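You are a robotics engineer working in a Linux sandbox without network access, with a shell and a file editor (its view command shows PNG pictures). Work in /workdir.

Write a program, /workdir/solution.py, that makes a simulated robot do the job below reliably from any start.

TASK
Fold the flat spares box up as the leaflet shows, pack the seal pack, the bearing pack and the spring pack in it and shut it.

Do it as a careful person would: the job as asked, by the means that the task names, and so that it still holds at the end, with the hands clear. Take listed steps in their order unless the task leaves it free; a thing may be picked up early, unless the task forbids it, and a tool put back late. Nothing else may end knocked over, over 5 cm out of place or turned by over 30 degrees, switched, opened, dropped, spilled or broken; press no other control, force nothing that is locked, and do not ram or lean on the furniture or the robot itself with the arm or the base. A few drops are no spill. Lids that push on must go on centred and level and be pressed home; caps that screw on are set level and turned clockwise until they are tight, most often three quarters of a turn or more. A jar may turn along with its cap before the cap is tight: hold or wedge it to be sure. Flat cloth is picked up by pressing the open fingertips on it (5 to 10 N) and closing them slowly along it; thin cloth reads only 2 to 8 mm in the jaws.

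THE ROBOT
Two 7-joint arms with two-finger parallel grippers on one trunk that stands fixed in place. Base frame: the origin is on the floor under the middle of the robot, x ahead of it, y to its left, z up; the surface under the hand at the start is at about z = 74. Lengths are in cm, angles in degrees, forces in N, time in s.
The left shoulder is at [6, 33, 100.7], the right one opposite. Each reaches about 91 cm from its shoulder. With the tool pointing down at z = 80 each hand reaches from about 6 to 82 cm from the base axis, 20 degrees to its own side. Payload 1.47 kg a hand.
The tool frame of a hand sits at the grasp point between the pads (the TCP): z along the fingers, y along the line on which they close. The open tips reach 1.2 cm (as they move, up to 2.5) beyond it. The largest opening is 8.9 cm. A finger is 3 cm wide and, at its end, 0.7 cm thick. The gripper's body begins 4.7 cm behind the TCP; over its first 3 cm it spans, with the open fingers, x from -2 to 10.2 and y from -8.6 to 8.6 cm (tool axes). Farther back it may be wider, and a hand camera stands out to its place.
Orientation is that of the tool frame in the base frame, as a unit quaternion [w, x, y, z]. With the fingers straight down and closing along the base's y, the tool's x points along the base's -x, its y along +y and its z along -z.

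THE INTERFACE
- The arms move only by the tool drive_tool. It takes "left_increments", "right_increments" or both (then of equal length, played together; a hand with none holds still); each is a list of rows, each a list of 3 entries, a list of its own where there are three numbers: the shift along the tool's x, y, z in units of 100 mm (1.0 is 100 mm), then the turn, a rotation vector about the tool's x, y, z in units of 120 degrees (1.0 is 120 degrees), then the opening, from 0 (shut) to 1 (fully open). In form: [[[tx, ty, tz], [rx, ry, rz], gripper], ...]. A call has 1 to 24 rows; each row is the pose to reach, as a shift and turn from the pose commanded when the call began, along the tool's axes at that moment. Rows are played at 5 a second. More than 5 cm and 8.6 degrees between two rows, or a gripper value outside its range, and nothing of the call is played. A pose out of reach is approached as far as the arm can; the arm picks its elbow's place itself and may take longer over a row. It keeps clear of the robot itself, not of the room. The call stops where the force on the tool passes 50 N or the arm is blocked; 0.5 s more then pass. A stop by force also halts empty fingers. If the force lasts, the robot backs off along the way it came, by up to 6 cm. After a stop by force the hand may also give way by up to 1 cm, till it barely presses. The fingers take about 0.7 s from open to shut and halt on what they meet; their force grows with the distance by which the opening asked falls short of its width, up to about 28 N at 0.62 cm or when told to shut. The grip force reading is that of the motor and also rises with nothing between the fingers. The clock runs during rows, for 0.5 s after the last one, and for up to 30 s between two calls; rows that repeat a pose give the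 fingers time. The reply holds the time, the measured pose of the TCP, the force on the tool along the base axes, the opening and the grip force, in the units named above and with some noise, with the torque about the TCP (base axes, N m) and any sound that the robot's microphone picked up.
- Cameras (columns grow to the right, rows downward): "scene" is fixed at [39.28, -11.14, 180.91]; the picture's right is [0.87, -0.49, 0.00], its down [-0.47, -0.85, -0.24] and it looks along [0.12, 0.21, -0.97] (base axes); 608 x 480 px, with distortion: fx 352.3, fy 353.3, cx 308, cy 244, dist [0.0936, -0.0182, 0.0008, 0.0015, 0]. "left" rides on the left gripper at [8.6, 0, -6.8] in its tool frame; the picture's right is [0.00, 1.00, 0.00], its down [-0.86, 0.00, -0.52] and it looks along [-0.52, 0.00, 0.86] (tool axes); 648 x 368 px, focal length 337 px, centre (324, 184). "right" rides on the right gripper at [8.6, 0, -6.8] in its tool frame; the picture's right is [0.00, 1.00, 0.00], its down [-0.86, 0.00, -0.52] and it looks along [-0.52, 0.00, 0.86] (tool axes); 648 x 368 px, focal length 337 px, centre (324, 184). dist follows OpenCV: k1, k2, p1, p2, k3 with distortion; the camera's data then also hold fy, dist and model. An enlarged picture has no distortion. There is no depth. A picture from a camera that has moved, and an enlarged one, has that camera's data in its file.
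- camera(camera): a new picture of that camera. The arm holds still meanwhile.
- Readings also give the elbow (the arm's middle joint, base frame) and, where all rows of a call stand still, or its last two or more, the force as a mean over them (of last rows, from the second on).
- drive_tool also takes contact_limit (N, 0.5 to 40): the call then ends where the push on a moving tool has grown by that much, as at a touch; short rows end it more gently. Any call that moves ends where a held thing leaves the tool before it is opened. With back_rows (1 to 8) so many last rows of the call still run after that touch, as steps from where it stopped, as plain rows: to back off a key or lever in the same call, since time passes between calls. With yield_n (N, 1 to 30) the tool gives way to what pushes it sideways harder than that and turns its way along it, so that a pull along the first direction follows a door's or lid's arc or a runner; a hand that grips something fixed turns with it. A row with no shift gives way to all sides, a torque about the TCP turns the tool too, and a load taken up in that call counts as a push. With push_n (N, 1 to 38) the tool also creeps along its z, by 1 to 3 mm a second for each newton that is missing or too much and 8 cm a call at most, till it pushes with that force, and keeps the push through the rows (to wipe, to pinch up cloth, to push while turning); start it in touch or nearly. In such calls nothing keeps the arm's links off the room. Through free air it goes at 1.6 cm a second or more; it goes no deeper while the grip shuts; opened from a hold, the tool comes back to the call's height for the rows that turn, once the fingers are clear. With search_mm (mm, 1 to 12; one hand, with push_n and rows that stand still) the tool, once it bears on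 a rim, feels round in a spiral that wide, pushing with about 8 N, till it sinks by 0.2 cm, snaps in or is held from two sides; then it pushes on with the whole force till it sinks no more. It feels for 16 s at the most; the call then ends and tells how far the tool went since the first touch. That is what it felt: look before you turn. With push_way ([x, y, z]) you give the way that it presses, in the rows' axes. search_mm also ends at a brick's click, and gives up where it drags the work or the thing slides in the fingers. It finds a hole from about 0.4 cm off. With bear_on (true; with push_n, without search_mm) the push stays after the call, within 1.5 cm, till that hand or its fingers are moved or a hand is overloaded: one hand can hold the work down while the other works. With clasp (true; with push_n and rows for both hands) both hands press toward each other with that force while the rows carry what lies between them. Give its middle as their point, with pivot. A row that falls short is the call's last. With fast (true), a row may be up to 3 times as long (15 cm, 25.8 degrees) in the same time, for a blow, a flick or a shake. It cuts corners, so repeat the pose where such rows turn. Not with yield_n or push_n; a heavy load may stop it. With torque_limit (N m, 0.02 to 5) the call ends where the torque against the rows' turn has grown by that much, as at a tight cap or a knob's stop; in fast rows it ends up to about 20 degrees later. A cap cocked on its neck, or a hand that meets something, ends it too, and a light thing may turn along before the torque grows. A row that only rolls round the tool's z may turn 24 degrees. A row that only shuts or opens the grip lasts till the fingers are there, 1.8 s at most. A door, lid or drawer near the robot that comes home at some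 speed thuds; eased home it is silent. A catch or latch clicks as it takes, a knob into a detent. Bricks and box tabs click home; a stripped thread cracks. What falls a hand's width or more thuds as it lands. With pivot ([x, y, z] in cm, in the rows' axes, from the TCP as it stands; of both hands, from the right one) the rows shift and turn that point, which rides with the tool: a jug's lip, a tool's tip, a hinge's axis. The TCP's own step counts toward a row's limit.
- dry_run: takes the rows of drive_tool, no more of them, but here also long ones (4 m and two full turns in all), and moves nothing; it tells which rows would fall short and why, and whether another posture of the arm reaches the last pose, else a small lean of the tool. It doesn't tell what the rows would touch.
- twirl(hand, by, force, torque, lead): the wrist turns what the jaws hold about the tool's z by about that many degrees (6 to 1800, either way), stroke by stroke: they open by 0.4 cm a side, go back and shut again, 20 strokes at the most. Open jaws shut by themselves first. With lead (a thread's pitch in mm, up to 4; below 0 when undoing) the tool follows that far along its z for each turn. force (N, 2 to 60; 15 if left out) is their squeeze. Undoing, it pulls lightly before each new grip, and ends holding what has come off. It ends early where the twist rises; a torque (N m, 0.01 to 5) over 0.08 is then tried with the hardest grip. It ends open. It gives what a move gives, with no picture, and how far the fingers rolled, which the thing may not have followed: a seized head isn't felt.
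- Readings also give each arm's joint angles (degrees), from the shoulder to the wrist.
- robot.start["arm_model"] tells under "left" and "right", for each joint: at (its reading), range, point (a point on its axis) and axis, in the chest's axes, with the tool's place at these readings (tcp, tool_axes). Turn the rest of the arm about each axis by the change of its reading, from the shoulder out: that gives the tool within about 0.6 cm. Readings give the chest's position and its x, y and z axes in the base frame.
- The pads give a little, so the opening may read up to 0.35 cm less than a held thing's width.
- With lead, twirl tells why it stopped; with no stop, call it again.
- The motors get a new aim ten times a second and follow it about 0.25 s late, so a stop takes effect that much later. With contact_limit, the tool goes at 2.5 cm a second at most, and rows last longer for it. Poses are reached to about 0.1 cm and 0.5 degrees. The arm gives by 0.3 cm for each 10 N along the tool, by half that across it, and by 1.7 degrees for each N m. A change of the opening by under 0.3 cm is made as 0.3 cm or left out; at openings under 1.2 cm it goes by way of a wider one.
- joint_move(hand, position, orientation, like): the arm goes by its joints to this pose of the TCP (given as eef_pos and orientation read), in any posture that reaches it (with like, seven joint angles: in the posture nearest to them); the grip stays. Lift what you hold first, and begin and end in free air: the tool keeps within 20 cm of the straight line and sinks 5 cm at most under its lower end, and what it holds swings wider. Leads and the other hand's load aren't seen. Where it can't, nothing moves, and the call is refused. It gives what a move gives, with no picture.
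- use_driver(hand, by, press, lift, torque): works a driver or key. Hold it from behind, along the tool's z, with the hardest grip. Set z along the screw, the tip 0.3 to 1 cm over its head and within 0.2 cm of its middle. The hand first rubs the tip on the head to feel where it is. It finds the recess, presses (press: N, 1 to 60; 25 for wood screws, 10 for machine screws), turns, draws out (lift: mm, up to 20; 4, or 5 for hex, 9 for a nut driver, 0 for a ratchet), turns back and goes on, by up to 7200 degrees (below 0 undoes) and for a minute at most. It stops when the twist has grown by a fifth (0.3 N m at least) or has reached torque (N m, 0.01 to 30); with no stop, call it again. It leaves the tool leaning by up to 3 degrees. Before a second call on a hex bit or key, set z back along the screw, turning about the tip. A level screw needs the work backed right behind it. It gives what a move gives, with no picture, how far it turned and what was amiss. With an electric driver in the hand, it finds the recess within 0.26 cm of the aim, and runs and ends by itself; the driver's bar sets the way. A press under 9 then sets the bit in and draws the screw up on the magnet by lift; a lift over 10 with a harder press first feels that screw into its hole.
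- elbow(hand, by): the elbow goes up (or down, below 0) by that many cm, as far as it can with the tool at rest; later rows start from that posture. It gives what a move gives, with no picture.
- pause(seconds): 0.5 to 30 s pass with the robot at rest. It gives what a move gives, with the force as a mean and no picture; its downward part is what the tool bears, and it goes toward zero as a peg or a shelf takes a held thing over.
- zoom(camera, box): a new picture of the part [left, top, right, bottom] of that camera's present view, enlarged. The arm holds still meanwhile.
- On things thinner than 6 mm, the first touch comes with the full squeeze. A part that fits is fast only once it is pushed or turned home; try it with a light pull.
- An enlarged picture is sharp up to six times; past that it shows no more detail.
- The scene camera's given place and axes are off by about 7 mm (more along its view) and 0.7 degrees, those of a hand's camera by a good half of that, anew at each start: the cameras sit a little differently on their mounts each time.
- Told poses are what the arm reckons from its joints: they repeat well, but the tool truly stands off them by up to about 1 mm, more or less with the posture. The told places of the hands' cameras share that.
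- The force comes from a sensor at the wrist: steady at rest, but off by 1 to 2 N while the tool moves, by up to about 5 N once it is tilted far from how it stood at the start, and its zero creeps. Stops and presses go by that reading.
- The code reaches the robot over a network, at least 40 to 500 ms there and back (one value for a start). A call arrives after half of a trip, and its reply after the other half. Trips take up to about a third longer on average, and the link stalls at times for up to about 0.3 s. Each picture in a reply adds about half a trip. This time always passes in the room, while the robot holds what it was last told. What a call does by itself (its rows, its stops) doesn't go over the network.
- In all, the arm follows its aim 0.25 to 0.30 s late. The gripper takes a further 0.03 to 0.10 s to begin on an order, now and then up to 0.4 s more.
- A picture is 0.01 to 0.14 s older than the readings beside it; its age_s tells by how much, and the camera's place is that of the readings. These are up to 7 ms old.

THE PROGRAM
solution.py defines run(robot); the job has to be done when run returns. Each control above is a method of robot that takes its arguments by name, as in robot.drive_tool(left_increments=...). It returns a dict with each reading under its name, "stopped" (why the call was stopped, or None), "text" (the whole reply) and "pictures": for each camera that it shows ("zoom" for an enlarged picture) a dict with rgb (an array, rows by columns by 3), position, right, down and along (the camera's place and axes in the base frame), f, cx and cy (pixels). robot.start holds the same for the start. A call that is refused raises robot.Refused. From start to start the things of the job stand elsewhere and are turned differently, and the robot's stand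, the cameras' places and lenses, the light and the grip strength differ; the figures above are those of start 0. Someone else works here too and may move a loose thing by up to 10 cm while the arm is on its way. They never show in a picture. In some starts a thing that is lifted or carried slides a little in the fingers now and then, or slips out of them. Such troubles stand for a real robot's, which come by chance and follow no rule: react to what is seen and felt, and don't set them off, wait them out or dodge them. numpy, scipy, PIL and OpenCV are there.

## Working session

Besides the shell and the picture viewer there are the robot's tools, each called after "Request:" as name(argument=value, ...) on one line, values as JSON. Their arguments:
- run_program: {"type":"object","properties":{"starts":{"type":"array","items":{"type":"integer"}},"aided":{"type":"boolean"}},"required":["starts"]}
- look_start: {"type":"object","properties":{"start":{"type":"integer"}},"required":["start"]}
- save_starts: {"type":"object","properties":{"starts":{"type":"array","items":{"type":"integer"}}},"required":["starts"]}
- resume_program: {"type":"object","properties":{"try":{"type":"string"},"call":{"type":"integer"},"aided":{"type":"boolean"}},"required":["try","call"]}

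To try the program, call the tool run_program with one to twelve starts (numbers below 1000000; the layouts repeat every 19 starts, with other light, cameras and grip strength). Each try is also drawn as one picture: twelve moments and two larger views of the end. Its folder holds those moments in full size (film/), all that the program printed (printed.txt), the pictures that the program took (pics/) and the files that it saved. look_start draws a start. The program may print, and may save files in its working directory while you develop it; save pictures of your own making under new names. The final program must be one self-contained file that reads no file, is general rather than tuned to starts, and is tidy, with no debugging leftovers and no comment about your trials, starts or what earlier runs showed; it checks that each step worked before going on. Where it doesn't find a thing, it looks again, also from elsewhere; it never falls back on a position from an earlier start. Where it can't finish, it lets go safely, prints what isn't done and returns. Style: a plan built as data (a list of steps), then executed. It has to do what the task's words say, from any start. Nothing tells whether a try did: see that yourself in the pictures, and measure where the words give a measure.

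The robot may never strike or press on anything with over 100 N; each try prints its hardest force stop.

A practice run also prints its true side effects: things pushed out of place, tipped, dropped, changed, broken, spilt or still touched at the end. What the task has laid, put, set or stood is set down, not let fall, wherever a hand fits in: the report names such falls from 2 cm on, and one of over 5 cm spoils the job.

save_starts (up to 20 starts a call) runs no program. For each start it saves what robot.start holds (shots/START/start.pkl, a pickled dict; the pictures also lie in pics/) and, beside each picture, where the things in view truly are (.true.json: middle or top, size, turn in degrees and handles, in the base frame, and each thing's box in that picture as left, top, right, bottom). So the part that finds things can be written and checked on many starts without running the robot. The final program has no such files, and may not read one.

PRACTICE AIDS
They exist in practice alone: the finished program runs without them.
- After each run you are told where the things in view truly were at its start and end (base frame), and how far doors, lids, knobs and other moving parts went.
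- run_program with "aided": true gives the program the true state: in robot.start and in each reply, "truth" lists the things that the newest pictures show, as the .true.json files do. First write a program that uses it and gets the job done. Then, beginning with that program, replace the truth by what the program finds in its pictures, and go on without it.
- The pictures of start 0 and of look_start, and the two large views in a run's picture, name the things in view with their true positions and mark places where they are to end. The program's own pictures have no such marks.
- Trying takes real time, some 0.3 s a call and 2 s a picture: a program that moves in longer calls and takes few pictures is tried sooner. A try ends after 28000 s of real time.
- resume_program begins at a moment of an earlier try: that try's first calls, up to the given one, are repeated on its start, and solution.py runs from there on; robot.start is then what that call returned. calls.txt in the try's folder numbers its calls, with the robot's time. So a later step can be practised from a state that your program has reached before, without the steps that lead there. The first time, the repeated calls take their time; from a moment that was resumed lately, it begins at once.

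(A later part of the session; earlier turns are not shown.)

```bash
cd /workdir/src && cat d_job.py f_plan.py
```

```text
# ---------------------------------------------------------------- the job

MIDDLE = np.array([0, 4.0, 0])
MAP_X, MAP_Y = np.indices(MAP_SHAPE) * MAP_CELL + MAP_CORNER[:, None, None]


def footprint(slabs):
    """The cells of the map that lie under convex blocks."""
    mask = np.zeros(MAP_SHAPE, np.uint8)
    for slab in slabs:
        cells = (slab[:, :2] - MAP_CORNER)[:, ::-1] / MAP_CELL
        cv2.fillConvexPoly(mask, cv2.convexHull(np.int32(cells * 8)), 1, shift=3)
    return mask > 0


def room(free):
    """For each cell of the map, how far it is from the nearest cell that is not free."""
    return ndimage.distance_transform_edt(free) * MAP_CELL


def cell(point):
    return tuple(np.clip(np.round((point[:2] - MAP_CORNER) / MAP_CELL), 0, np.array(MAP_SHAPE) - 1).astype(int))


def lid_axes(wall, lid):
    """The lid's crease in the box frame, the way along the lid and the way into it, for these crease angles."""
    a = wall + lid
    return (np.array([0, 6.4 + 4.8 * cosd(wall), CARD / 2 + 4.8 * sind(wall)]),
            np.array([0, cosd(a), sind(a)]), np.array([0, -sind(a), cosd(a)]))


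class Job:
    """What is known of the table, the box and the packs, and the moves that work on them."""

    def __init__(self, robot):
        self.rig = Rig(robot)
        self.eyes = Eyes(self.rig, TABLE)
        self.box = None                               # the frame of the box
        self.angles = dict.fromkeys(BOX.hinges, 0.0)  # the angle of each crease
        self.loose = {}                               # creases that may have moved, and by how much
        self.bent = {}                                # how far each crease was last bent over
        self.views = []                               # the pictures in which the box was last found
        self.packs = {}                               # the frame of each pack
        self.sides = self.bare = None                 # the table's edges, and the map of its free cells
        self.station = None                           # the frame in which the box is worked
        self.holder = None                            # the hand that pins the box, and where

    # ------------------------------------------------------------ looking

    @property
    def table(self):
        return Frame(0, 0, self.eyes.table, 0)

    @property
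    def locked(self):
        return self.rig.heard.count('click') >= 2

    def box_slabs(self, frame=None):
        return BOX.slabs(BOX.placed(frame or self.box, self.angles))

    def pack_slabs(self, name):
        return PACK_SOLIDS[name].slabs(PACK_SOLIDS[name].placed(self.packs[name], {}))

    def on_table(self, margin=0.0):
        near, right, left = self.sides
        return (MAP_X > near + margin) & (MAP_Y > right + margin) & (MAP_Y < left - margin)

    def overview(self, ahead=56):
        """Pictures of the whole table from high up on both sides."""
        self.let_go()
        views = []
        for y, outward in ((34, 0), (42, 22)):
            self.rig.go({h: [self.table.tip([ahead, s * y, 34], s * EY, lean(outward, s * EY), MAX_GAP)]
                         for h, s in SIDE.items()}, settle=1)
            views += [self.eyes.view(h) for h in HANDS]
        return views

    def fit_box(self, views, frame, folded=()):
        """Fit the box near a frame; the creases in `folded` may stand at any angle."""
        angles = dict(self.angles)
        for name in folded:
            if name == 'flap':
                continue
            parent = BOX.panels[name].parent
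            if parent in folded and 'ear' not in name:
                choices = [{parent: a, name: b} for a, b in itertools.product(range(0, 105, 8), range(0, 105, 12))]
            else:
                choices = [{name: a} for a in range(-20 if 'ear' in name else 0, 125, 5)]
            angles.update(max([{name: angles[name]}] + choices, key=lambda choice: (
                self.eyes.overlap(views, BOX, 'card', frame, {**angles, **choice})
                - 3 * sum(abs({**angles, **choice}[n] - self.angles[n]) for n in folded))))
        upright = [name for name in self.loose if 'ear' in name or 'side' in name and angles[name] > 55
                   or 'wing' in name and self.angles[name] > 70 or name == 'flap']
        loose = {name: spread for name, spread in self.loose.items() if name not in upright}
        fit = self.eyes.fit(views, BOX, 'card', frame, angles, loose)
        for name in upright:
            angle = self.eyes.cut_edge(views, fit.frame, fit.angles, name)
            if angle is not None:
                fit.angles[name] = angle
        return fit

    def find_box(self, views, folded=()):
        """Take the box's place and angles from these pictures, if they show it; it may have been moved."""
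        fits = [self.fit_box(views, self.box, folded)] if self.box else []
        if not fits or fits[0].share < 0.55:
            guess = self.box or Frame(55, 0, self.eyes.table, 0)
            frame = self.eyes.search(views, BOX, 'card', guess, self.angles, guess.yaw + np.arange(0, 360, 6))
            fits.append(self.fit_box(views, frame, folded))
        fit = max(fits, key=lambda f: f.count)
        if fit.share < 0.45 or fit.count < 60:
            return False
        self.box, self.angles, self.views = fit.frame, fit.angles, views
        return True

    def look(self, **expected):
        """Find the box from where the hands are, else from above. Name the creases just folded with their angles."""
        expected = {name.replace('_', ' '): angle for name, angle in expected.items()}
        self.angles.update(expected)
        self.loose.update(dict.fromkeys(expected, 6.0))
        if self.find_box([self.eyes.view(h) for h in HANDS], expected):
            return
        held = self.holder
        if not self.find_box(self.overview(), list(self.loose)):
            raise Trouble('the box is not to be seen')
        self.watch(*HANDS)
        if held:
            raise Trouble('the box had to be let go to be seen')

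    def find_pack(self, name, views):
        """Take a pack's place from these pictures, if they show it."""
        solid, colour = PACK_SOLIDS[name], PACKS[name].colour
        frame = Frame(*self.packs.get(name, self.box).origin[:2], self.eyes.table, 0)
        for _ in range(2):
            guess = frame
            frame = self.eyes.search(views, solid, colour, guess, {}, range(0, 180, 15), self.on_table())
            if np.linalg.norm(frame.origin - guess.origin) < 2:
                break
        if footprint(self.box_slabs())[cell(frame.origin)]:
            frame.origin[2] += CARD
        fit = self.eyes.fit(views, solid, colour, frame, {}, {})
        if fit.share < 0.5 or fit.count < 15:
            return False
        self.packs[name] = fit.frame
        return True

    def find_packs(self, names):
        """Look over the whole table for packs, again from elsewhere for those that are missed."""
        for ahead in (56, 44, 66):
            views = self.overview(ahead)
            names = [name for name in names if not self.find_pack(name, views)]
            if not names:
                return views
        raise Trouble(f'the {names[0]} is not to be seen')

    # ------------------------------------------------------------ small moves

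    def raised(self, hand, height):
        """The hand's pose, lifted till its fingertips are that high over the table."""
        rise = self.eyes.table + height - self.rig.tip(hand)[2]
        pose = self.rig.cmd[hand]
        return self.rig.arm[hand].within_reach(pose.moved(EZ * rise)) if rise > 0 else pose

    def watch(self, *hands):
        """Lift these hands to where their cameras see the whole box."""
        x, y, _ = self.box.point([0, 5, 0])
        height, gap = (30, MAX_GAP) if self.angles['back wall'] > 15 else (22, 0)
        self.rig.go({h: [self.raised(h, 9), self.table.tip([x, y + SIDE[h] * 14, height], SIDE[h] * EY, gap=gap)]
                     for h in hands}, settle=1, slack=8)
        if not self.holder:
            for hand in hands:
                self.rig.unwind(hand)

    def release(self):
        """Take the hand that pins the box off it."""
        if self.holder:
            hand, self.holder = self.holder[0], None
            self.rig.sync(hand)
            self.rig.move(hand, self.raised(hand, 9))
            self.rig.sync(hand)
            self.watch(hand)

    def let_go(self):
        """Open the fingers a little and draw both hands back along them and up, clear of everything."""
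        self.holder = None
        for hand in sorted(HANDS, key=lambda h: -self.rig.tip(h)[2]):
            self.rig.sync(hand)
            pose = self.rig.cmd[hand]
            if self.rig.tip(hand)[2] > self.eyes.table + 20:
                continue
            if self.rig.gap(hand) > 0.15:
                pose = pose.opened(min(self.rig.gap(hand) + 1.2, MAX_GAP))
            try:
                self.rig.move(hand, pose, settle=2, slack=8)
                self.rig.move(hand, pose.moved(EZ * 4 - pose.R[:, 2] * 3), step=2, slack=8)
                self.rig.move(hand, self.raised(hand, 22), slack=8)
            except Trouble as trouble:
                print(f'the {hand} hand did not come free: {trouble}')
            self.rig.sync(hand)

    def land(self, hand, pose):
        """Press a fingertip lightly on the table near a pose; gives how far over that pose it rests."""
        self.rig.move(hand, pose.moved(EZ * 0.8), settle=3)
        self.rig.tare(hand)
        self.rig.move(hand, pose.moved(EZ * 0.2), contact_limit=8)
        self.rig.press(hand, [self.rig.cmd[hand]] * 5, 6, way=-EZ)
        rise = self.rig.cmd[hand].p[2] - pose.p[2]
        if self.rig.force(hand)[2] < 2:
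            raise Trouble('the finger found no table under it')
        return rise

    def hold(self, hand, X, Y, bearing=0, tilt=15):
        """Pin the base of the box to the table with one shut hand."""
        self.bring_back()
        if self.holder == (hand, X, Y):
            return
        self.release()
        out = np.array([SIDE[hand] * cosd(bearing), sind(bearing), 0])

        def tip(height):
            return self.box.tip([X, Y, height], out, lean(tilt, -out), at=(1.5, 0, 0))

        self.rig.move(hand, tip(12), tip(6.5), settle=2)
        self.rig.tare(hand)
        self.rig.move(hand, tip(0.7), contact_limit=6)
        inward = self.rig.arm[hand].points[1] - self.box.origin
        self.rig.press(hand, [self.rig.cmd[hand]] * 8, 26, way=lean(8, inward), bear_on=True)
        self.holder = hand, X, Y
        self.look()
        if np.linalg.norm(self.box.local(self.rig.tip(hand, (1.5, 0, 0))) - [X, Y, CARD]) > 1.5:
            raise Trouble('the box was not where the hand came down')

    # ------------------------------------------------------------ packs

    def grasps(self, name):
        """The ways to take a pack by two opposite faces, best first, as hand and orientation in the pack's frame."""
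        frame, pack = self.packs[name], PACKS[name]
        others = [slab for other in self.packs if other != name for slab in self.pack_slabs(other)]
        walls = [slab for slab in self.box_slabs() if np.ptp(slab[:, 2]) > 1 and slab[:, 2].min() < frame.origin[2] + 2]
        low = room(~footprint(others + walls))
        high = room(~footprint([slab for slab in self.box_slabs() if slab[:, 2].max() > self.eyes.table + 6]))
        options = []
        for (hand, arm), a in itertools.product(self.rig.arm.items(), range(0, 360, 90)):
            out = unit((frame.origin - arm.points[1]) * [1, 1, 0])
            x, y = heading(frame.yaw + a), heading(frame.yaw + a + 90)
            if x @ out < -0.3:
                continue
            span = pack.width if a % 180 else pack.length
            fingers = [frame.origin + y * s * (span / 2 + 1) + x * t for s in (1, -1) for t in (1, -1)]
            body = [frame.origin + part for part in (x * 6, x * 11, y * 7, -y * 7)]
            cost = (8 * (span - pack.width) - 3 * x @ out + 60 * max(0, 0.9 - min(low[cell(p)] for p in fingers))
                    + 20 * max(0, 2.5 - min(high[cell(p)] for p in body)))
            for tilt, toward in ((0, out), (8, out), (15, x * (x @ out)), (28, x * (x @ out))):
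                R = aim(lean(tilt, toward + 1e-6), x)
                spare = min(arm.spare_reach(Pose(frame.origin + EZ * z, R, 0)) for z in (3, 12))
                if spare > 0.5:
                    options.append((cost + tilt - min(spare, 25) / 2, hand, frame.R.T @ R))
        if not options:
            raise Trouble(f'the {name} is out of reach')
        return [option[1:] for option in sorted(options, key=lambda option: option[0])]

    @staticmethod
    def grip_pose(name, frame, hold, height, play):
        """The pose astride a pack in this frame, `height` over where it is gripped, the jaws wider by `play`."""
        R, pack = frame.R @ hold, PACKS[name]
        span = pack.width if abs(hold[0, 1]) > 0.7 else pack.length
        low = 1.5 * abs(R[2, 0]) + 3 * abs(R[2, 1])
        return Pose(frame.origin + EZ * (0.35 + low + height) - R[:, 2] * tip_reach(span), R, min(span + play, MAX_GAP))

    def pick(self, name):
        """Shut a hand on a pack. Gives the hand and its orientation in the frame of the pack."""
        for _ in range(4):
            aimed, (hand, hold) = self.packs[name], self.grasps(name)[0]
            inside = footprint(self.box_slabs())[cell(aimed.origin)]
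            play = 0.9 if inside else 2.6
            self.stand_aside(OTHER[hand])
            high, near = (self.grip_pose(name, aimed, hold, z, play) for z in (20, 8))
            self.rig.move(hand, self.raised(hand, 22), self.rig.arm[hand].within_reach(high), near, settle=2, slack=3)
            if not self.find_pack(name, [self.eyes.view(hand)]):
                self.find_packs([name])
                continue
            frame, period = self.packs[name], PACKS[name].period
            spin = (frame.yaw - aimed.yaw + period / 2) % period - period / 2
            if np.linalg.norm(frame.origin - aimed.origin) < 1.5 and abs(spin) < 15:
                break
        else:
            raise Trouble(f'the {name} does not stay in one place')
        frame = self.packs[name] = Frame(*frame.origin, aimed.yaw + spin)
        down, shut = (self.grip_pose(name, frame, hold, 0, p) for p in (play, -0.3))
        self.rig.move(hand, down.moved(EZ * (5.5 if inside else 2.5)), settle=1)
        self.lower(hand, down, 0.6)
        self.rig.move(hand, self.rig.cmd[hand].opened(shut.gap), settle=3)
        if not -0.15 < self.rig.gap(hand) - shut.gap < 0.7 or not self.gripping(hand):
            raise Trouble(f'the fingers missed the {name}')
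        return hand, hold

    def lower(self, hand, pose, short, **options):
        """Go down to a pose, or to a touch that comes no more than `short` above it."""
        try:
            self.rig.move(hand, pose, step=1, contact_limit=5, **options)
        except Trouble:
            if self.rig.cmd[hand].p[2] - pose.p[2] > short:
                raise

    def gripping(self, hand):
        return self.rig.last[hand + '_grasp_force'] > 3

    def stand_aside(self, hand):
        s = SIDE[hand]
        aside = self.table.tip([48, s * 36, 28], s * EY)
        if self.rig.cmd[hand].distance(aside)[0] > 15:
            self.rig.move(hand, self.raised(hand, 22), aside)

    def carry(self, name, hand, hold, route):
        """Deliver a held pack; if its way or its place is blocked, take it back and set it down where it was."""
        try:
            self.deliver(name, hand, hold, route)
        except Trouble:
            if self.gripping(hand):
                gaps = [np.linalg.norm(frame.origin + EZ * height - self.rig.tip(hand)) for frame, height in route]
                self.deliver(name, hand, hold, route[int(np.argmin(gaps))::-1])
            raise

    def deliver(self, name, hand, hold, route):
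        """Take a held pack along (frame, height) stops, set it down at the last frame and let go of it."""
        end = route[-1][0]
        self.rig.move(hand, *[self.grip_pose(name, frame, hold, height, -0.3) for frame, height in route], step=3,
                      settle=1, carrying=True)
        if not self.gripping(hand):
            raise Trouble(f'the {name} slipped out')
        self.packs[name] = end
        self.lower(hand, self.grip_pose(name, end, hold, 0, -0.3), 1.5, carrying=True)
        above = self.grip_pose(name, end, hold, 8, 0.8)
        self.rig.move(hand, self.rig.cmd[hand].opened(above.gap), settle=2)
        self.rig.move(hand, above, settle=2)

    def height_over(self, name, start, end):
        """How high a pack has to be carried between two places to pass over all that lies between."""
        height = 1.0
        for slab in self.box_slabs() + [s for other in self.packs if other != name for s in self.pack_slabs(other)]:
            space = room(~footprint([slab]))
            if min(space[cell(start + (end - start) * t)] for t in np.linspace(0, 1, 30)) < 5:
                height = max(height, slab[:, 2].max() - self.eyes.table + 0.7)
        return height

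    # ------------------------------------------------------------ making room

    def survey(self):
        """Find the box, the table's edges and the packs, and choose where to fold."""
        for hand, s in SIDE.items():
            self.rig.hop(hand, self.table.tip([52, s * 34, 34], s * EY, gap=MAX_GAP))
        views = self.overview()
        if not self.find_box(views):
            views += self.overview(44) + self.overview(66)
            if not self.find_box(views):
                return False
        self.sides = self.eyes.table_sides(views, self.box_slabs())
        self.bare = self.eyes.bare_table(views, self.sides)
        missed = [name for name in PACKS if not self.find_pack(name, views)]
        if missed:
            self.find_packs(missed)
        covered = self.box_slabs() + [slab for name in PACKS for slab in self.pack_slabs(name)]
        self.bare |= (room(~footprint(covered)) < 2.5) & self.on_table()
        self.station = Frame(max(51.5, self.sides[0] + 7), -10, self.eyes.table, 90)
        return True

    def route(self):
        """The frames that the flat box is dragged through: over to the station, round, and into place."""
        if abs(wrap(self.station.yaw - self.box.yaw)) < 15:
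            return [self.station]
        centre = self.station.point(MIDDLE)
        centre[0] = max(centre[0], self.sides[0] + 10)
        return [Frame(*(centre - turn(EZ, yaw) @ MIDDLE), yaw) for yaw in (self.box.yaw, 90)] + [self.station]

    def work_area(self):
        """The cells that the box sweeps on its route and that the fingers need around it."""
        slabs, frames = [], [self.box] + self.route()
        for a, b in zip(frames, frames[1:]):
            for t in np.linspace(0, 1, 25):
                yaw = a.yaw + t * wrap(b.yaw - a.yaw)
                middle = a.point(MIDDLE) * (1 - t) + b.point(MIDDLE) * t
                slabs += self.box_slabs(Frame(*(middle - turn(EZ, yaw) @ MIDDLE), yaw))
        slabs.append(self.station.point([(x, y, 0) for x in (-19, 19) for y in (-12, 12)]))
        return footprint(slabs)

    def in_the_way(self, name, area):
        upright = abs(self.grasps(name)[0][1][2, 2]) > 0.999
        return room(~area)[footprint(self.pack_slabs(name))].min() < 1.5 or not upright

    def parking(self, name, hand, area):
        """The nearest free place and turn for a pack outside the work area."""
        start, pack = self.packs[name], PACKS[name]
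        others = footprint([slab for other in self.packs if other != name for slab in self.pack_slabs(other)])
        radius = math.hypot(pack.width, pack.length) / 2
        space = np.minimum.reduce([room(~area) - 1.5, room(self.bare) - 0.5, room(~others) - 2]) - radius
        shoulder = self.rig.arm[hand].points[1]
        span = np.hypot(MAP_X - shoulder[0], MAP_Y - shoulder[1])
        cost = np.hypot(MAP_X - start.origin[0], MAP_Y - start.origin[1]) + 25 * np.clip(1 - space, 0, None)
        cost[(span > 66) | (span < 30) | (space < -1.5)] = np.inf
        best = np.unravel_index(np.argmin(cost), MAP_SHAPE)
        if not np.isfinite(cost[best]):
            return None
        return Frame(MAP_X[best], MAP_Y[best], self.eyes.table, start.yaw)

    def clear_packs(self):
        """Set aside the packs that lie where the box is to be turned and folded, or too far off."""
        area = self.work_area()
        for name in sorted(PACKS, key=lambda n: -abs(self.packs[n].origin[1] - self.station.origin[1])):
            if self.in_the_way(name, area):
                hand, hold = self.pick(name)
                start, end = self.packs[name], self.parking(name, hand, area)
                if end is None:
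                    raise Trouble(f'there is no room for the {name}')
                height = self.height_over(name, start.origin, end.origin)
                self.carry(name, hand, hold, [(start, height), (end, height)])
        self.find_box(self.find_packs(list(PACKS)))
        area = self.work_area()
        return not any(room(~area)[footprint(self.pack_slabs(name))].min() < 0.5 for name in PACKS)

    def drag(self, goal):
        """One stroke toward a frame, with a fingertip of each hand pressed on the box."""
        middle = self.box.point(MIDDLE)
        shift = (goal.point(MIDDLE) - middle) * 1.05
        spin = float(np.clip(wrap(goal.yaw - self.box.yaw) * 1.35, -50, 50))
        flat = footprint([slab for slab in self.box_slabs() if np.ptp(slab[:, 2]) < 1])
        raised = footprint([slab for slab in self.box_slabs() if np.ptp(slab[:, 2]) >= 1])
        inland = (room(ndimage.binary_closing(flat)) > 1.8) & (room(~raised) > 2.8)
        arms = {}
        for hand, s in SIDE.items():
            way = heading(90 * s - spin / 2)
            reach = 13 if way @ self.box.R[:, 1] < -0.3 else 17  # short of the front wall's double crease
            spots = [way * r - self.box.R[:, 1] * back for back in (4, 2, 0) for r in np.arange(5, reach, 0.5)]
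            spots = [spot for spot in spots if inland[cell(middle + spot)]]
            if not spots:
                raise Trouble('the box offers no place to drag it by')
            arms[hand] = spots[-1]

        def tip(hand, t, height):
            point = middle + shift * t + turn(EZ, spin * t) @ arms[hand]
            return self.table.tip([*point[:2], height], heading(60 * SIDE[hand] + spin * (t - 0.5)))

        self.rig.go({h: [tip(h, 0, 10), tip(h, 0, 2.5)] for h in HANDS}, settle=1)
        self.rig.go({h: [tip(h, 0, 0.55)] for h in HANDS}, contact_limit=8)
        self.rig.go({h: [self.rig.cmd[h]] * 3 for h in HANDS}, push_n=4)
        heights = {h: self.rig.tip(h)[2] - self.eyes.table for h in HANDS}
        for hand in HANDS:
            self.rig.sync(hand)
        self.rig.go({h: [tip(h, t, heights[h]) for t in np.linspace(0, 1, 15)[1:]] for h in HANDS}, push_n=4)
        for hand in HANDS:
            self.rig.sync(hand)
        self.rig.go({h: [self.raised(h, 5)] for h in HANDS})
        for hand in HANDS:
            self.rig.sync(hand)
        yaw = self.box.yaw + spin / 1.35
        self.box = Frame(*(middle + shift / 1.05 - turn(EZ, yaw) @ MIDDLE), yaw)
        middle = self.box.point(MIDDLE)
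        self.rig.go({h: [self.table.tip([middle[0], middle[1] + s * 16, 27], s * EY)] for h, s in SIDE.items()},
                    settle=1)
        self.look()

    def bring_box(self):
        """Drag the flat box to the station, its lid toward the robot."""
        def off(goal):
            return np.linalg.norm(goal.point(MIDDLE) - self.box.point(MIDDLE)), abs(wrap(goal.yaw - self.box.yaw))

        for _ in range(16):
            route = self.route()
            if len(route) == 1 and off(route[0])[0] < 0.9 and off(route[0])[1] < 2.5:
                return True
            self.drag(route[0] if len(route) == 1 or off(route[0])[0] > 5 else route[1])
        return False

    def bring_back(self):
        """Bring the box back to its station if it has strayed."""
        shift = self.box.origin - self.station.origin
        if np.linalg.norm(shift) > 3 or shift[0] > 2 or abs(wrap(self.box.yaw - self.station.yaw)) > 8:
            self.release()
            if self.locked:
                self.take_tray()
                self.leave_tray()
            elif not self.bring_box():
                raise Trouble('the box would not go back to its place')

    def calibrate(self):
        """Learn how the hand cameras sit on their mounts from pictures of the flat box from all round."""
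        views, middle = [], self.box.point(MIDDLE)
        for bearing, height in ((45, 22), (135, 30), (90, 14), (90, 24)):
            self.rig.go({h: [self.table.tip(middle * [1, 1, 0] + heading(s * bearing) * [5, 15, 0] + EZ * height,
                                            heading(s * bearing))] for h, s in SIDE.items()}, settle=2)
            views += [self.eyes.view(h) for h in HANDS]
            if not self.find_box(views[-2:]):
                return False
        for _ in range(2):
            fit = self.eyes.fit(views, BOX, 'card', self.box, {}, {}, calibrate=True)
            self.box = fit.frame
        if fit.share < 0.75:
            self.eyes.mount = {h: np.zeros(6) for h in HANDS}
        self.watch(*HANDS)
        return fit.share >= 0.75


# ---------------------------------------------------------------- the plan

TABLE = 74.0
Step = namedtuple('Step', 'name action arguments tries creases', defaults=((), 3, ()))
FRONT, BACK = ('front wall', 'wall top', 'inner wall'), ('back wall', 'lid')
PLAN = [
    Step('find the box and the packs', Job.survey, tries=2),
    Step('set the packs aside', Job.clear_packs, tries=8),
    Step('turn the flat box lid toward the robot', Job.bring_box),
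    Step('see that no pack is in the way', Job.clear_packs, tries=5),
    Step('check the cameras on the flat box', Job.calibrate),
    Step('lift the right side', Job.lift_side, ('right',), 6, ('right side',)),
    Step('fold the right side up', Job.bend_side, ('right',), 3, ('right side',)),
    Step('lift the left side', Job.lift_side, ('left',), 6, ('left side',)),
    Step('fold the left side up', Job.bend_side, ('left',), 3, ('left side',)),
    Step('fold the left front ear in', Job.fold_ear, ('left', 'front')),
    Step('fold the left back ear in', Job.fold_ear, ('left', 'back')),
    Step('stand the left side upright', Job.square_side, ('left',)),
    Step('fold the right front ear in', Job.fold_ear, ('right', 'front')),
    Step('fold the right back ear in', Job.fold_ear, ('right', 'back')),
    Step('stand the right side upright', Job.square_side, ('right',)),
    Step('fold the front wall up', Job.raise_front, (), 6, FRONT),
    Step('roll the inner wall over the ears', Job.roll_front, (), 4, FRONT),
    Step('press its tabs into the slots', Job.lock_tabs),
    Step('fold the back wall and the lid up', Job.raise_back, (), 3, BACK),
    Step('fold the wings up', Job.roll_wings, (), 3, ('left wing', 'right wing')),
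    Step('fold the left wing in', Job.pinch_wing, ('left',), 5),
    Step('fold the right wing in', Job.pinch_wing, ('right',), 5),
    Step('fold the flap in', Job.fold_flap, (), 3, ('flap',)),
    *[Step(f'pack the {name}', Job.put_in, (name,), 8) for name in PACKS],
    Step('count the packs in the tray', Job.count_packs, tries=4),
    Step('shut the lid', Job.shut_lid, (), 4, BACK),
]


def attempt(job, step):
    """Try a step till it has worked, looking afresh after any trouble."""
    for _ in range(step.tries):
        try:
            if step.action(job, *step.arguments):
                return True
            print(f'{step.name}: it did not work')
        except Trouble as trouble:
            print(f'{step.name}: {trouble}')
            try:
                job.let_go()
                if job.box:
                    job.watch(*HANDS)
                    job.look(**{name: job.angles[name] for name in step.creases})
            except Trouble as more:
                print(f'{step.name}: {more}')
    return False


def run(robot):
    job = Job(robot)
    for done, step in enumerate(PLAN):
        if not attempt(job, step):
            print('Not done: ' + '; '.join(left.name for left in PLAN[done:]))
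            break
    else:
        print('The box is folded, packed and shut.')
    try:
        job.let_go()
    except Trouble as trouble:
        print(f'letting go: {trouble}')
```

```bash
cd /workdir/src && cat c_eyes.py; cat mk x_a.py x_trace.py z_dev.py
```

```text
# ---------------------------------------------------------------- seeing

TINTS = {'card': (30, 12, 0.34), 'yellow': (52, 17, 0.5), 'green': (153, 30, 0.25), 'blue': (220, 25, 0.32)}
MAP_CORNER, MAP_CELL, MAP_SHAPE = np.array([15.0, -75.0]), 0.5, (180, 300)
Fit = namedtuple('Fit', 'frame angles share count')


def hand_blocks(pose):
    """The corners of blocks that enclose a gripper, its camera and its wrist."""
    half = pose.gap / 2
    spans = [((-2.3, 4.1), (-5.3, 5.3), (7.0, 30)), ((-5.6, 0), (-2.1, 2.1), (10.4, 15.3)),
             ((3, 12), (-2.2, 2.2), (9.0, 14))]
    for s in (1, -1):
        spans += [((-1.7, 1.7), (s * (half - 0.2), s * (half + 1.5)), (-0.2, 5.5)),
                  ((-1.7, 1.7), (s * half, s * min(half + 5.3, 8.9)), (4.3, 9))]
    blocks = [np.array([(x, y, tip_reach(pose.gap) - up) for x in xs for y in ys for up in ups])
              for xs, ys, ups in spans]
    return [block @ pose.R.T + pose.p for block in blocks]


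def unclip(rgb):
    """Put back what bright light clips: the red of the card, and the depth of the yellow pack's colour."""
    red, green, blue = rgb.transpose(2, 0, 1)
    pale = (red > 0.97) & (green > 0.99)
    card = (red > 0.97) & ~pale & (green > 1.2 * blue) & (green < 1.55 * blue)
    return np.dstack([np.where(card, np.maximum(red, 1.2 * green), red), green,
                      np.where(pale, np.maximum(2.5 * blue - 1.5, 0.2), blue)])


class View:
    """One picture of a hand camera."""

    def __init__(self, picture, hand, hands, eyes):
        self.hand, self.eyes = hand, eyes
        self.position = np.array(picture['position'], float)
        self.axes = np.array([picture['right'], picture['down'], picture['along']], float)
        self.f, self.centre = picture['f'], np.array([picture['cx'], picture['cy']]) - 0.5
        rgb = np.asarray(picture['rgb'], np.float32) / 255
        self.shape = rgb.shape[:2]
        own = hand_blocks(hands[hand])
        self.clear = 1.0 - self.draw(own[3:] + hand_blocks(hands[OTHER[hand]])).astype(np.float32)
        if hand not in eyes.white:
            high, low = rgb.max(2), rgb.min(2)
            grey = rgb[(high > 0.25) & (high < 0.96) & (high - low < 0.25 * high)]
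            eyes.white[hand] = np.median(grey / grey.mean(1, keepdims=True), 0) if len(grey) else np.float32(1)
        self.hsv = cv2.cvtColor(unclip(cv2.GaussianBlur(rgb, (0, 0), 0.7)) / eyes.white[hand], cv2.COLOR_RGB2HSV)
        self.light = np.log(self.hsv[..., 2] + 0.05)
        self.tints = {}

    def tint(self, colour):
        """How much each pixel has this colour, from 0 to 1; the print on a pack counts as its colour."""
        if colour not in self.tints:
            middle, width, full = TINTS[colour]
            hue, saturation, value = self.hsv.transpose(2, 0, 1)
            near = np.clip((width - np.abs(wrap(hue - middle))) / 4, 0, 1)
            tint = near * np.clip(saturation * value / (value + 0.04) / full, 0, 1)
            if colour != 'card':
                tint[ndimage.binary_erosion(ndimage.binary_fill_holes(tint > 0.4), iterations=2)] = 1
            self.tints[colour] = tint
        return self.tints[colour]

    def camera(self):
        """The camera's place and axes, with the error of its mount taken out."""
        mount = self.eyes.mount[self.hand]
        axes = cv2.Rodrigues(mount[3:])[0] @ self.axes
        return self.position - mount[:3] @ axes, axes

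    def to_camera(self, points):
        position, axes = self.camera()
        return (points - position) @ axes.T

    def project(self, points):
        p = self.to_camera(points)
        return self.centre + self.f * p[..., :2] / np.maximum(p[..., 2:], 0.5)

    def draw(self, blocks, scale=1.0):
        """The silhouette of convex blocks."""
        mask = np.zeros([round(n * scale) for n in self.shape], np.uint8)
        for block in blocks:
            if self.to_camera(block)[:, 2].max() > 1:
                pixels = np.clip((self.project(block) + 0.5) * scale - 0.5, -20000, 20000)
                cv2.fillConvexPoly(mask, cv2.convexHull(np.int32(pixels * 8)), 1, shift=3)
        return mask

    def at(self, image, pixels):
        pixels = np.float32(pixels)
        return cv2.remap(image, pixels[..., 0], pixels[..., 1], cv2.INTER_LINEAR)

    def from_above(self, image, level):
        """An image laid onto the map of a level plane, and where the plane is seen."""
        cells = np.stack(np.indices(MAP_SHAPE), -1) * MAP_CELL + MAP_CORNER
        pixels = self.project(np.dstack([cells, np.full(MAP_SHAPE, level)]))
        return self.at(image, pixels), self.at(self.clear, pixels) > 0.99

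    def edges(self, solid, placed, colour, reach):
        """Where the outline of a colour lies near the silhouette of a solid.

        Gives the rim samples on the silhouette, their outward normals in the picture and how many pixels
        outward the edge was found (nan where there is none).
        """
        points, tangents = solid.rim(placed)
        pixels = self.project(points)
        along = self.project(points + 0.05 * tangents) - pixels
        normals = along[:, ::-1] * [1, -1] / (np.linalg.norm(along, axis=1, keepdims=True) + 1e-9)
        mask = self.draw(solid.slabs(placed), 2)
        inside = self.at(mask, 2 * (pixels[:, None] + normals[:, None] * np.c_[[-4, -1, 1, 4]]) + 0.5) > 0
        flip = inside[:, 2] & ~inside[:, :2].any(1)
        keep = np.flatnonzero(flip | (inside[:, 1] & ~inside[:, 2:].any(1)))
        normals[flip] *= -1
        if not len(keep):
            return keep, normals[keep], np.zeros(0)
        offsets = np.arange(-reach - 2.0, reach + 2.1, 0.5)
        lines = pixels[keep, None] + normals[keep, None] * offsets[:, None]
        clear, tint = self.at(self.clear, lines), self.at(self.tint(colour), lines)
        fall = np.clip(tint[:, :-1] - tint[:, 1:], 0, None) * (np.minimum(clear[:, :-1], clear[:, 1:]) > 0.99)
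        middles = offsets[1:] - 0.25
        strength = ndimage.uniform_filter1d(fall, 7, axis=1) * 7
        where = ndimage.uniform_filter1d(fall * middles, 7, axis=1) * 7 / (strength + 1e-6)
        best = np.argmax(strength * (1 - 0.5 * np.abs(middles) / (reach + 2)), 1)
        rows = np.arange(len(keep))
        found = np.where(strength[rows, best] > 0.4, where[rows, best], np.nan)
        shown = clear[:, np.abs(offsets) <= 3].min(1) > 0.99
        return keep[shown], normals[keep[shown]], found[shown]


class Eyes:
    """Finds things by fitting their silhouettes to pictures of the hand cameras."""

    def __init__(self, rig, table):
        self.rig, self.table = rig, table
        self.mount = {h: np.zeros(6) for h in HANDS}
        self.white = {}

    def view(self, hand):
        picture = self.rig.call('camera', camera=hand)['pictures'][hand]
        return View(picture, hand, {h: self.rig.measured(h) for h in HANDS}, self)

    def search(self, views, solid, colour, guess, angles, yaws, allowed=None):
        """The frame, at one of these yaws, in which a solid best covers the pixels of its colour."""
        level = guess.origin[2] + solid.thickness / 2
        maps = []
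        for view in views:
            tint, seen = view.from_above(view.tint(colour), level)
            maps.append(np.float32((2 * tint - 1) * seen))
        half = int(np.abs(np.vstack(list(solid.corners.values()))[:, :2]).max() * 1.3 / MAP_CELL) + 8
        maps = [np.pad(m, half) for m in maps]
        best = -np.inf, guess
        for yaw in yaws:
            slabs = solid.slabs(solid.placed(Frame(*guess.origin, yaw), angles))
            score = np.zeros(MAP_SHAPE, np.float32)
            for view, colours in zip(views, maps):
                eye = view.camera()[0]
                shape = np.zeros((2 * half + 1,) * 2, np.uint8)
                for slab in slabs:
                    cast = eye + (slab - eye) * (eye[2] - level) / np.maximum(eye[2] - slab[:, 2:], 3)
                    cells = (cast - guess.origin)[:, 1::-1] / MAP_CELL + half
                    cv2.fillConvexPoly(shape, cv2.convexHull(np.int32(cells * 8)), 1, shift=3)
                template = 2 * np.float32(shape) - cv2.dilate(shape, np.ones((7, 7), np.uint8))
                score += cv2.matchTemplate(colours, template, cv2.TM_CCORR)
            if allowed is not None:
                score[~allowed] = -np.inf
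            cell = np.unravel_index(np.argmax(score), MAP_SHAPE)
            if score[cell] > best[0]:
                best = score[cell], Frame(*(MAP_CORNER + np.array(cell) * MAP_CELL), guess.origin[2], yaw)
        return best[1]

    @staticmethod
    def overlap(views, solid, colour, frame, angles):
        slabs = solid.slabs(solid.placed(frame, angles))
        total = 0.0
        for view in views:
            mask = view.draw(slabs, 0.5)
            total += float((((2 * view.tint(colour) - 1) * view.clear)[::2, ::2] * mask).sum())
        return total

    def fit(self, views, solid, colour, frame, angles, loose, calibrate=False):
        """Refine a frame and the angles of the creases in `loose`, which tells how far each may be off."""
        angles, hinges = dict(angles), list(loose)
        n = 3 + len(hinges)
        spread = np.r_[5, 5, 0.3, np.radians([loose[name] for name in hinges])]
        moved = np.zeros(n)
        if calibrate:
            spread = np.r_[spread, np.tile([0.4] * 3 + [0.008] * 3, 2)]
            moved = np.r_[moved, self.mount['left'], self.mount['right']]
        for reach in (24, 16, 10, 7, 5, 4, 4) if solid is BOX else (24, 16, 14, 14, 14):
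            placed = solid.placed(frame, angles)
            points = solid.rim(placed)[0]
            H, b, misses = np.diag(spread ** -2.0), -moved / spread ** 2, []
            for view in views:
                keep, normals, found = view.edges(solid, placed, colour, reach)
                P, p = points[keep], view.to_camera(points[keep])
                slope = view.f / p[:, 2:] * np.c_[normals, -(normals * p[:, :2]).sum(1) / p[:, 2]]
                pull = slope @ view.camera()[1]
                J = np.zeros((len(keep), len(spread)))
                J[:, :2], J[:, 2] = pull[:, :2], np.cross(P - frame.origin, pull)[:, 2]
                for k, name in enumerate(hinges):
                    _, _, pivot, axis = placed[name]
                    J[:, 3 + k] = np.cross(P - pivot, pull) @ axis * solid.swings[name][keep]
                if calibrate:
                    k = n + 6 * HANDS.index(view.hand)
                    J[:, k:k + 6] = np.c_[slope, np.cross(p, slope)]
                miss = np.nan_to_num(found, nan=99)
                weight = np.clip(1 - (miss / (0.8 * reach)) ** 2, 0, 1) ** 2 / (0.5 * reach) ** 2
                H, b = H + J.T @ (J * weight[:, None]), b + J.T @ (weight * miss)
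                misses += list(np.abs(miss) * np.maximum(p[:, 2], 25) / view.f)
            step = np.linalg.solve(H, b)
            moved = moved + step
            frame = Frame(*(frame.origin + [step[0], step[1], 0]), frame.yaw + math.degrees(step[2]))
            for k, name in enumerate(hinges):
                angles[name] = angles.get(name, 0.0) + math.degrees(step[3 + k])
            if calibrate:
                self.mount = {'left': moved[n:n + 6], 'right': moved[n + 6:]}
        hits = np.array(misses) < (0.2 if solid is BOX and self.mount['left'].any() else 0.5)
        return Fit(frame, angles, hits.mean() if len(hits) else 0.0, int(hits.sum()))

    @staticmethod
    def cut_edge(views, frame, angles, name):
        """The angle at which a panel's outer edge across the flutes lies on the dashes of cut card, or None."""
        outline = np.array(BOX.panels[name].outline)
        edges = [(a, b) for a, b in zip(outline, np.roll(outline, -1, 0)) if abs(b - a)[1] > 3 * abs(b - a)[0]]
        scan = np.arange(-40.0 if 'ear' in name else 0.0 if name == 'flap' else 40.0, 126)
        places = [BOX.placed(frame, {**angles, name: a})[name][:3] for a in scan]
        for view in sorted(views, key=lambda v: np.linalg.norm((v.position - places[0][2])[:2])):
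            ends = max(edges, key=lambda e: abs(sum(e)[0] + SIDE[view.hand]))
            count = int(np.linalg.norm(ends[1] - ends[0]) / 0.07)
            edge = np.c_[np.linspace(*ends, count), np.full(count, CARD / 2)]
            lines = np.array([edge @ R.T + t for R, t, _ in places])
            pixels = view.project(lines)
            light = view.at(view.light, pixels)
            dashes = np.abs(light - ndimage.gaussian_filter1d(light, 5, axis=1)).mean(1)
            dashes *= view.at(view.clear, pixels).min(1) > 0.99
            if view.to_camera(lines[0, 0])[2] > 15 and dashes.max() > max(0.055, 3 * np.median(dashes)):
                return float(scan[np.argmax(dashes)])
        return None

    def table_sides(self, views, things):
        """The near, right and left edges of the table: the first long lines from its middle outward."""
        sides = []
        for axis, first, way, span in ((0, 62, -1, (-42, 42)), (1, -25, -1, (48, 85)), (1, 25, 1, (48, 85))):
            across, along = first + way * np.arange(0, 45, 0.2), np.arange(*span, 0.5)
            grid = np.stack(np.meshgrid(across, along, indexing='ij'), -1)[..., ::1 - 2 * axis]
            points = np.dstack([grid, np.full(grid.shape[:2], self.table)])
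            lines, counts = np.zeros(len(across)), np.zeros(len(across))
            for view in views:
                pixels = view.project(points)
                free = view.clear * (1 - cv2.dilate(view.draw(things), np.ones((13, 13), np.uint8)))
                seen = ndimage.minimum_filter1d(view.at(free, pixels), 9, axis=0) > 0.99
                light = ndimage.uniform_filter1d(view.at(view.light, pixels), 5, axis=1)
                contrast = ndimage.maximum_filter1d(light, 5, axis=0) - ndimage.minimum_filter1d(light, 5, axis=0)
                lines += (ndimage.maximum_filter1d(contrast > 0.07, 3, axis=0) & seen).sum(1)
                counts += seen.sum(1)
            unseen = np.maximum.accumulate(counts[::-1])[::-1] < 15
            edge = (lines > 0.6 * np.maximum(counts, 25)) | unseen
            sides.append(across[np.argmax(edge)] + 0.5 * way if edge.any() else across[-1])
        return sides

    def bare_table(self, views, sides):
        """The cells of the map that show nothing but the grey table top."""
        x, y = np.indices(MAP_SHAPE) * MAP_CELL + MAP_CORNER[:, None, None]
        within = (x > sides[0]) & (y > sides[1]) & (y < sides[2])
        bare = np.zeros(MAP_SHAPE, bool)
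        for view in views:
            light, seen = view.from_above(view.light, self.table)
            grey = seen & within & (view.from_above(view.hsv[..., 1].copy(), self.table)[0] < 0.14)
            if grey.any():
                usual = np.median(light[grey])
                bare |= grey & (light < usual + 0.22) & (light > usual - 0.5)
        return ndimage.binary_closing(bare, iterations=1)
#!/usr/bin/env python3
"""mk [final] [truth] [RUN STEPWORDS] [extra.py]"""
import sys,pickle,zlib,base64
a=sys.argv[1:]; P='/workdir/src/'
s=''.join(open(P+f).read() for f in ('a_base.py','b_model.py','c_eyes.py','d_job.py','e_fold.py','f_plan.py'))
if 'final' not in a:
    s+=open(P+'z_dev.py').read()
    if 'truth' in a: s+='\nUSE_TRUTH = True\n'; a.remove('truth')
    for f in [x for x in a if x.endswith('.py')]: s+='\n'+open(P+f).read(); a.remove(f)
    if a:
        S=pickle.load(open(f'/workdir/runs/{a[0]}/states.pkl','rb')); name=[n for n in S if a[1] in n][0]
        s+=f'\nRESUME = ({name!r}, {base64.b64encode(zlib.compress(S[name]))!r})\n'; print(name,'call',pickle.loads(S[name])['call'])
compile(s,'solution.py','exec'); open('/workdir/solution.py','w').write(s)
def probe(self):
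    self.box = Frame(46.4, -13.9, 74, 16); rig = self.rig
    for h in HANDS: rig.cmd[h] = rig.measured(h).opened(0)
    goal = self.route()[1]; middle = self.box.point(MIDDLE); shift = (goal.point(MIDDLE) - middle) * 1.05; spin = 50
    arms = {h: (rig.tip(h) - middle) * [1, 1, 0] for h in HANDS}; heights = {h: rig.tip(h)[2] - 74 for h in HANDS}
    def tip(hand, t, height):
        point = middle + shift * t + turn(EZ, spin * t) @ arms[hand]
        return self.table.tip([*point[:2], height], heading(60 * SIDE[hand] + spin * (t - 0.5)))
    T = np.linspace(0, 1, 15)[1:]
    for part in (T[:4], T[4:6], T[6:7], T[7:8], T[8:9], T[9:10], T[10:12], T[12:]):
        try: rig.go({h: [tip(h, t, rig.tip(h)[2] - 74) for t in part] for h in HANDS}, push_n=4)
        except Trouble as e: log(rig.last['text'])
        for h in HANDS: rig.sync(h)
        r = rig.last
        log(*[(rig.tip(h).round(2), rig.force(h).round(0), np.round(r[h + '_torque'], 1), np.int32(r[h + '_joint angles'])) for h in HANDS[1:]], r['right_elbow'])
        rig.call('camera', camera='right'); rig.call('camera', camera='scene'); t = true_box(); log('    box', t.origin, round(t.yaw), [t.local(rig.tip(h)) for h in HANDS])
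    return True
for i, s in enumerate(PLAN):
    if 'turn the flat' in s.name: PLAN[i] = s._replace(action=probe, tries=1); del PLAN[i + 1:]; break
TRACE, CHUNK, SHOW, LAST = globals().get('TRACE', ()), globals().get('CHUNK', 24), globals().get('SHOW', ()), globals().get('LAST')
_att2 = attempt
def attempt(job, step):
    JOB[0] = job
    ok = _att2(job, step._replace(tries=globals().get('TRIES', step.tries)))
    if LAST and LAST in step.name: raise SystemExit
    return ok
_run2 = run
def run(robot):
    try: _run2(robot)
    except SystemExit: pass
def trace(rig, hands, tag=''):
    job = JOB[0]; f = {h: rig.force(h) @ job.box.R for h in HANDS}; tips = {h: job.box.local(rig.tip(h)) for h in HANDS}
    for cam in globals().get('CAMS', ('scene',)): r = rig.call('camera', camera=cam)
    n = len(globals().get('CAMS', ('scene',)))
    s = ' '.join('%s %.0f' % (short(k), TRUTH[k]['now']) for k in BOX.hinges if k in TRUTH and TRUTH[k]['call'] > NCALL[0] - n and (short(k) in SHOW))
    if TRUTH.get('flat spares box', {}).get('call', 0) > NCALL[0] - n:
        t = true_box(); s += ' box %s %.0f' % (job.box.local(t.origin)[:2].round(1), wrap(t.yaw - job.box.yaw))
    log('  T%d' % NCALL[0], tag, *['%s %s g%.1f F%s' % (h[0], tips[h].round(1), rig.gap(h), f[h].round(0)) for h in hands], s)
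_go = Rig.go
def _trace_go(self, ways, step=4.0, settle=0, **k):
    if not any(w in STEP[0] for w in TRACE): return _go(self, ways, step=step, settle=settle, **k)
    n = max(map(len, ways.values())); chunk = 99 if 'push_n' in k else CHUNK
    for i in range(0, n, chunk):
        part = {h: w[i:i + chunk] or w[-1:] for h, w in ways.items()}
        _go(self, part, step=step, settle=settle if i + chunk >= n else 0, **k)
        if any(JOB[0].box.local(self.tip(h))[2] < globals().get('BELOW', 9.5) and h in globals().get('WHO', HANDS) for h in ways): trace(self, list(ways))
Rig.go = _trace_go

import builtins, pickle, time, traceback
_log = open('log.txt', 'w')
_log2 = open('log2.txt', 'w')
def print(*a, file2=0, **k):
    builtins.print(*a, **k, file=_log2 if file2 else _log, flush=True)
log = print
np.set_printoptions(precision=2, suppress=True, linewidth=200)
TRUTH, NCALL, DATA, STEP = {}, [0], [], ['']
USE_TRUTH = False
JOB = [None]
def tname(n):
    n = n.replace('flat spares box ', '').replace('lid wing', 'wing').replace('lid flap', 'flap')
    return n.replace('left', '@').replace('right', 'left').replace('@', 'right')
def short(n): return n if n == 'lid' else ''.join(w[0] for w in n.split())
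_call = Rig.call
def _dev_call(self, name, **args):
    r = _call(self, name, **args)
    NCALL[0] += 1
    for t in r.get('truth') or []:
        TRUTH[tname(t['name'])] = dict(t, call=NCALL[0])
    if r.get('stopped') or 'out of reach' in r['text']:
        log('   [%d] STOP' % NCALL[0], (r.get('stopped') or ''.join(re.findall('.*out of reach.*', r['text'])))[:130])
    if JOB[0] and JOB[0].box and 'left_eef_pos' in r and name != 'camera':
        b = JOB[0].box
        print(NCALL[0], name[:5], *['%s%s%s g%.1f/%.0f F%s' % (h[0], '*' if h + '_increments' in args or args.get('hand') == h else ' ', b.local(self.measured(h).p + self.measured(h).R[:, 2] * tip_reach(self.gap(h))).round(2), self.gap(h), r[h + '_grasp_force'], (self.force(h) @ b.R).round(0)) for h in HANDS], *[k for k in ('push_n', 'contact_limit') if k in args], *([np.int32(r[h + '_joint angles']) for h in HANDS] if r.get('stopped') or 'out of reach' in r['text'] else []), file2=1)
    if 'heard' in r['text']: log('   [%d]' % NCALL[0], *re.findall('heard.*', r['text']))
    if name == 'camera' and args['camera'] in HANDS:
        h = args['camera']
        DATA.append(dict(tag=STEP[0], call=NCALL[0], hand=h, pic={k: v for k, v in r['pictures'][h].items() if k != 'rgb'}, png=cv2.imencode('.png', r['pictures'][h]['rgb'])[1], truth=r.get('truth'), pose={k: (self.measured(k).p, self.measured(k).R, self.gap(k)) for k in HANDS}))
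    return r
Rig.call = _dev_call
def true_box():
    b = TRUTH['flat spares box']; yaws = [b['yaw']]
    for k, off in (('front wall', 180), ('back wall', 0), ('right side', 90), ('left side', -90)):
        if k in TRUTH:
            a = TRUTH[k]['axis']; d = wrap(math.degrees(math.atan2(a[1], a[0])) - off - b['yaw'])
            if abs(d) < 1: yaws += [b['yaw'] + d] * 2
    return Frame(*b['centre'][:2], 74, np.mean(yaws))
_find_box = Job.find_box
FITS = []
_fit_box = Job.fit_box
def _dev_fit_box(self, *a, **k):
    f = _fit_box(self, *a, **k); FITS.append(f); return f
Job.fit_box = _dev_fit_box
def _dev_find_box(self, views, folded=()):
    FITS.clear(); before = dict(box=self.box and (*self.box.origin, self.box.yaw), angles=dict(self.angles), loose=dict(self.loose), folded=list(folded), n=len(views), mount=dict(self.eyes.mount), white=dict(self.eyes.white))
    DATA[-1]['look'] = before
    ok = _find_box(self, views, folded)
    s = '  [%d] look %s' % (NCALL[0], ' '.join('%.2f/%d' % (f.share, f.count) for f in FITS))
    if self.box: s += ' at %.1f %.1f %.0f' % (*self.box.origin[:2], self.box.yaw)
    if 'flat spares box' in TRUTH and self.box:
        t = true_box(); e = t.local(self.box.origin); s += ' err %.2f %.2f %.1f |' % (e[0], e[1], wrap(self.box.yaw - t.yaw))
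        for n in BOX.hinges:
            if n in TRUTH and TRUTH[n]['call'] > NCALL[0] - len(views):
                a = TRUTH[n]['now']; d = self.angles.get(n, 0) - a
                if n in folded or abs(d) > 3 or abs(a - TRUTH.get('_' + n, 0)) > 3: s += ' %s %.0f(%+.0f)' % (short(n), a, d); TRUTH['_' + n] = a
                if USE_TRUTH: self.angles[n] = a if abs(a) > 0.5 else 0
        if USE_TRUTH: self.box, ok = t, True
    else: s += ' |' + ''.join(' %s %.0f' % (short(n), self.angles[n]) for n in folded)
    log(s)
    return ok
Job.find_box = _dev_find_box
_find_pack = Job.find_pack
def _dev_find_pack(self, name, views):
    ok = _find_pack(self, name, views)
    e = self.packs[name].origin[:2] - TRUTH[name]['centre'][:2] if ok and name in TRUTH else None
    if not ok or e is not None and np.abs(e).max() > (0.3 if self.eyes.mount['left'].any() else 0.9): log('  [%d] pack' % NCALL[0], name, ok, e)
    return ok
Job.find_pack = _dev_find_pack
_attempt = attempt
def attempt(job, step):
    STEP[0] = step.name; JOB[0] = job
    state = {k: v for k, v in job.__dict__.items() if k not in ('rig', 'eyes', 'views')}
    enc = lambda v: ('F', *v.origin, v.yaw) if isinstance(v, Frame) else {k: enc(x) for k, x in v.items()} if isinstance(v, dict) else v
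    STATES[step.name] = pickle.dumps(dict(call=NCALL[0], job=enc(state), mount=job.eyes.mount, white=job.eyes.white, table=job.eyes.table, heard=job.rig.heard, cmd={h: (c.p, c.R, c.gap) for h, c in job.rig.cmd.items()}, model=MODEL[0]))
    log('[%d] t=%.0f %s' % (NCALL[0], job.rig.last['t'], step.name))
    if 'left_joint angles' in job.rig.last: print('J', step.name, *[(np.round(job.rig.last[h + '_joint angles']), np.round(job.rig.arm[h].posture(job.rig.cmd[h]))) for h in HANDS], file2=1)
    return _attempt(job, step)
STATES, MODEL, RESUME = {}, [None], None
_run = run
def run(robot):
    try:
        if RESUME:
            import base64, zlib
            name, blob = RESUME; st = pickle.loads(zlib.decompress(base64.b64decode(blob)))
            robot.start.setdefault('arm_model', st['model'][0]); robot.start.setdefault('chest position', st['model'][1])
            for h in HANDS:
                c = st['cmd'][h]; x, y, z, w = Rotation.from_matrix(c[1]).as_quat()
                for k, v in (('_eef_pos', list(c[0])), ('_orientation', [w, x, y, z]), ('_finger_gap', c[2]), ('_ft_force', [0, 0, 0])): robot.start.setdefault(h + k, v)
            robot.start.setdefault('t', 0)
            dec = lambda v: Frame(*v[1:]) if isinstance(v, tuple) and v and v[0] == 'F' else {k: dec(x) for k, x in v.items()} if isinstance(v, dict) else v
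            init = Job.__init__
            def _init(self, robot):
                init(self, robot); self.__dict__.update(dec(st['job'])); self.eyes.mount, self.eyes.white, self.eyes.table = st['mount'], st['white'], st['table']
                self.angles = {**dict.fromkeys(BOX.hinges, 0.0), **self.angles}; self.rig.heard = st['heard']; self.rig.cmd = {h: Pose(*c) for h, c in st['cmd'].items()}
            Job.__init__ = _init; NCALL[0] = st['call']
            del PLAN[:[s.name for s in PLAN].index(globals().get('RENAME', name))]
        MODEL[0] = (robot.start['arm_model'], robot.start['chest position'])
        _run(robot)
    except Exception:
        log(traceback.format_exc()[-900:])
    finally:
        pickle.dump(DATA, open('data.pkl', 'wb')); pickle.dump(STATES, open('states.pkl', 'wb'))
```

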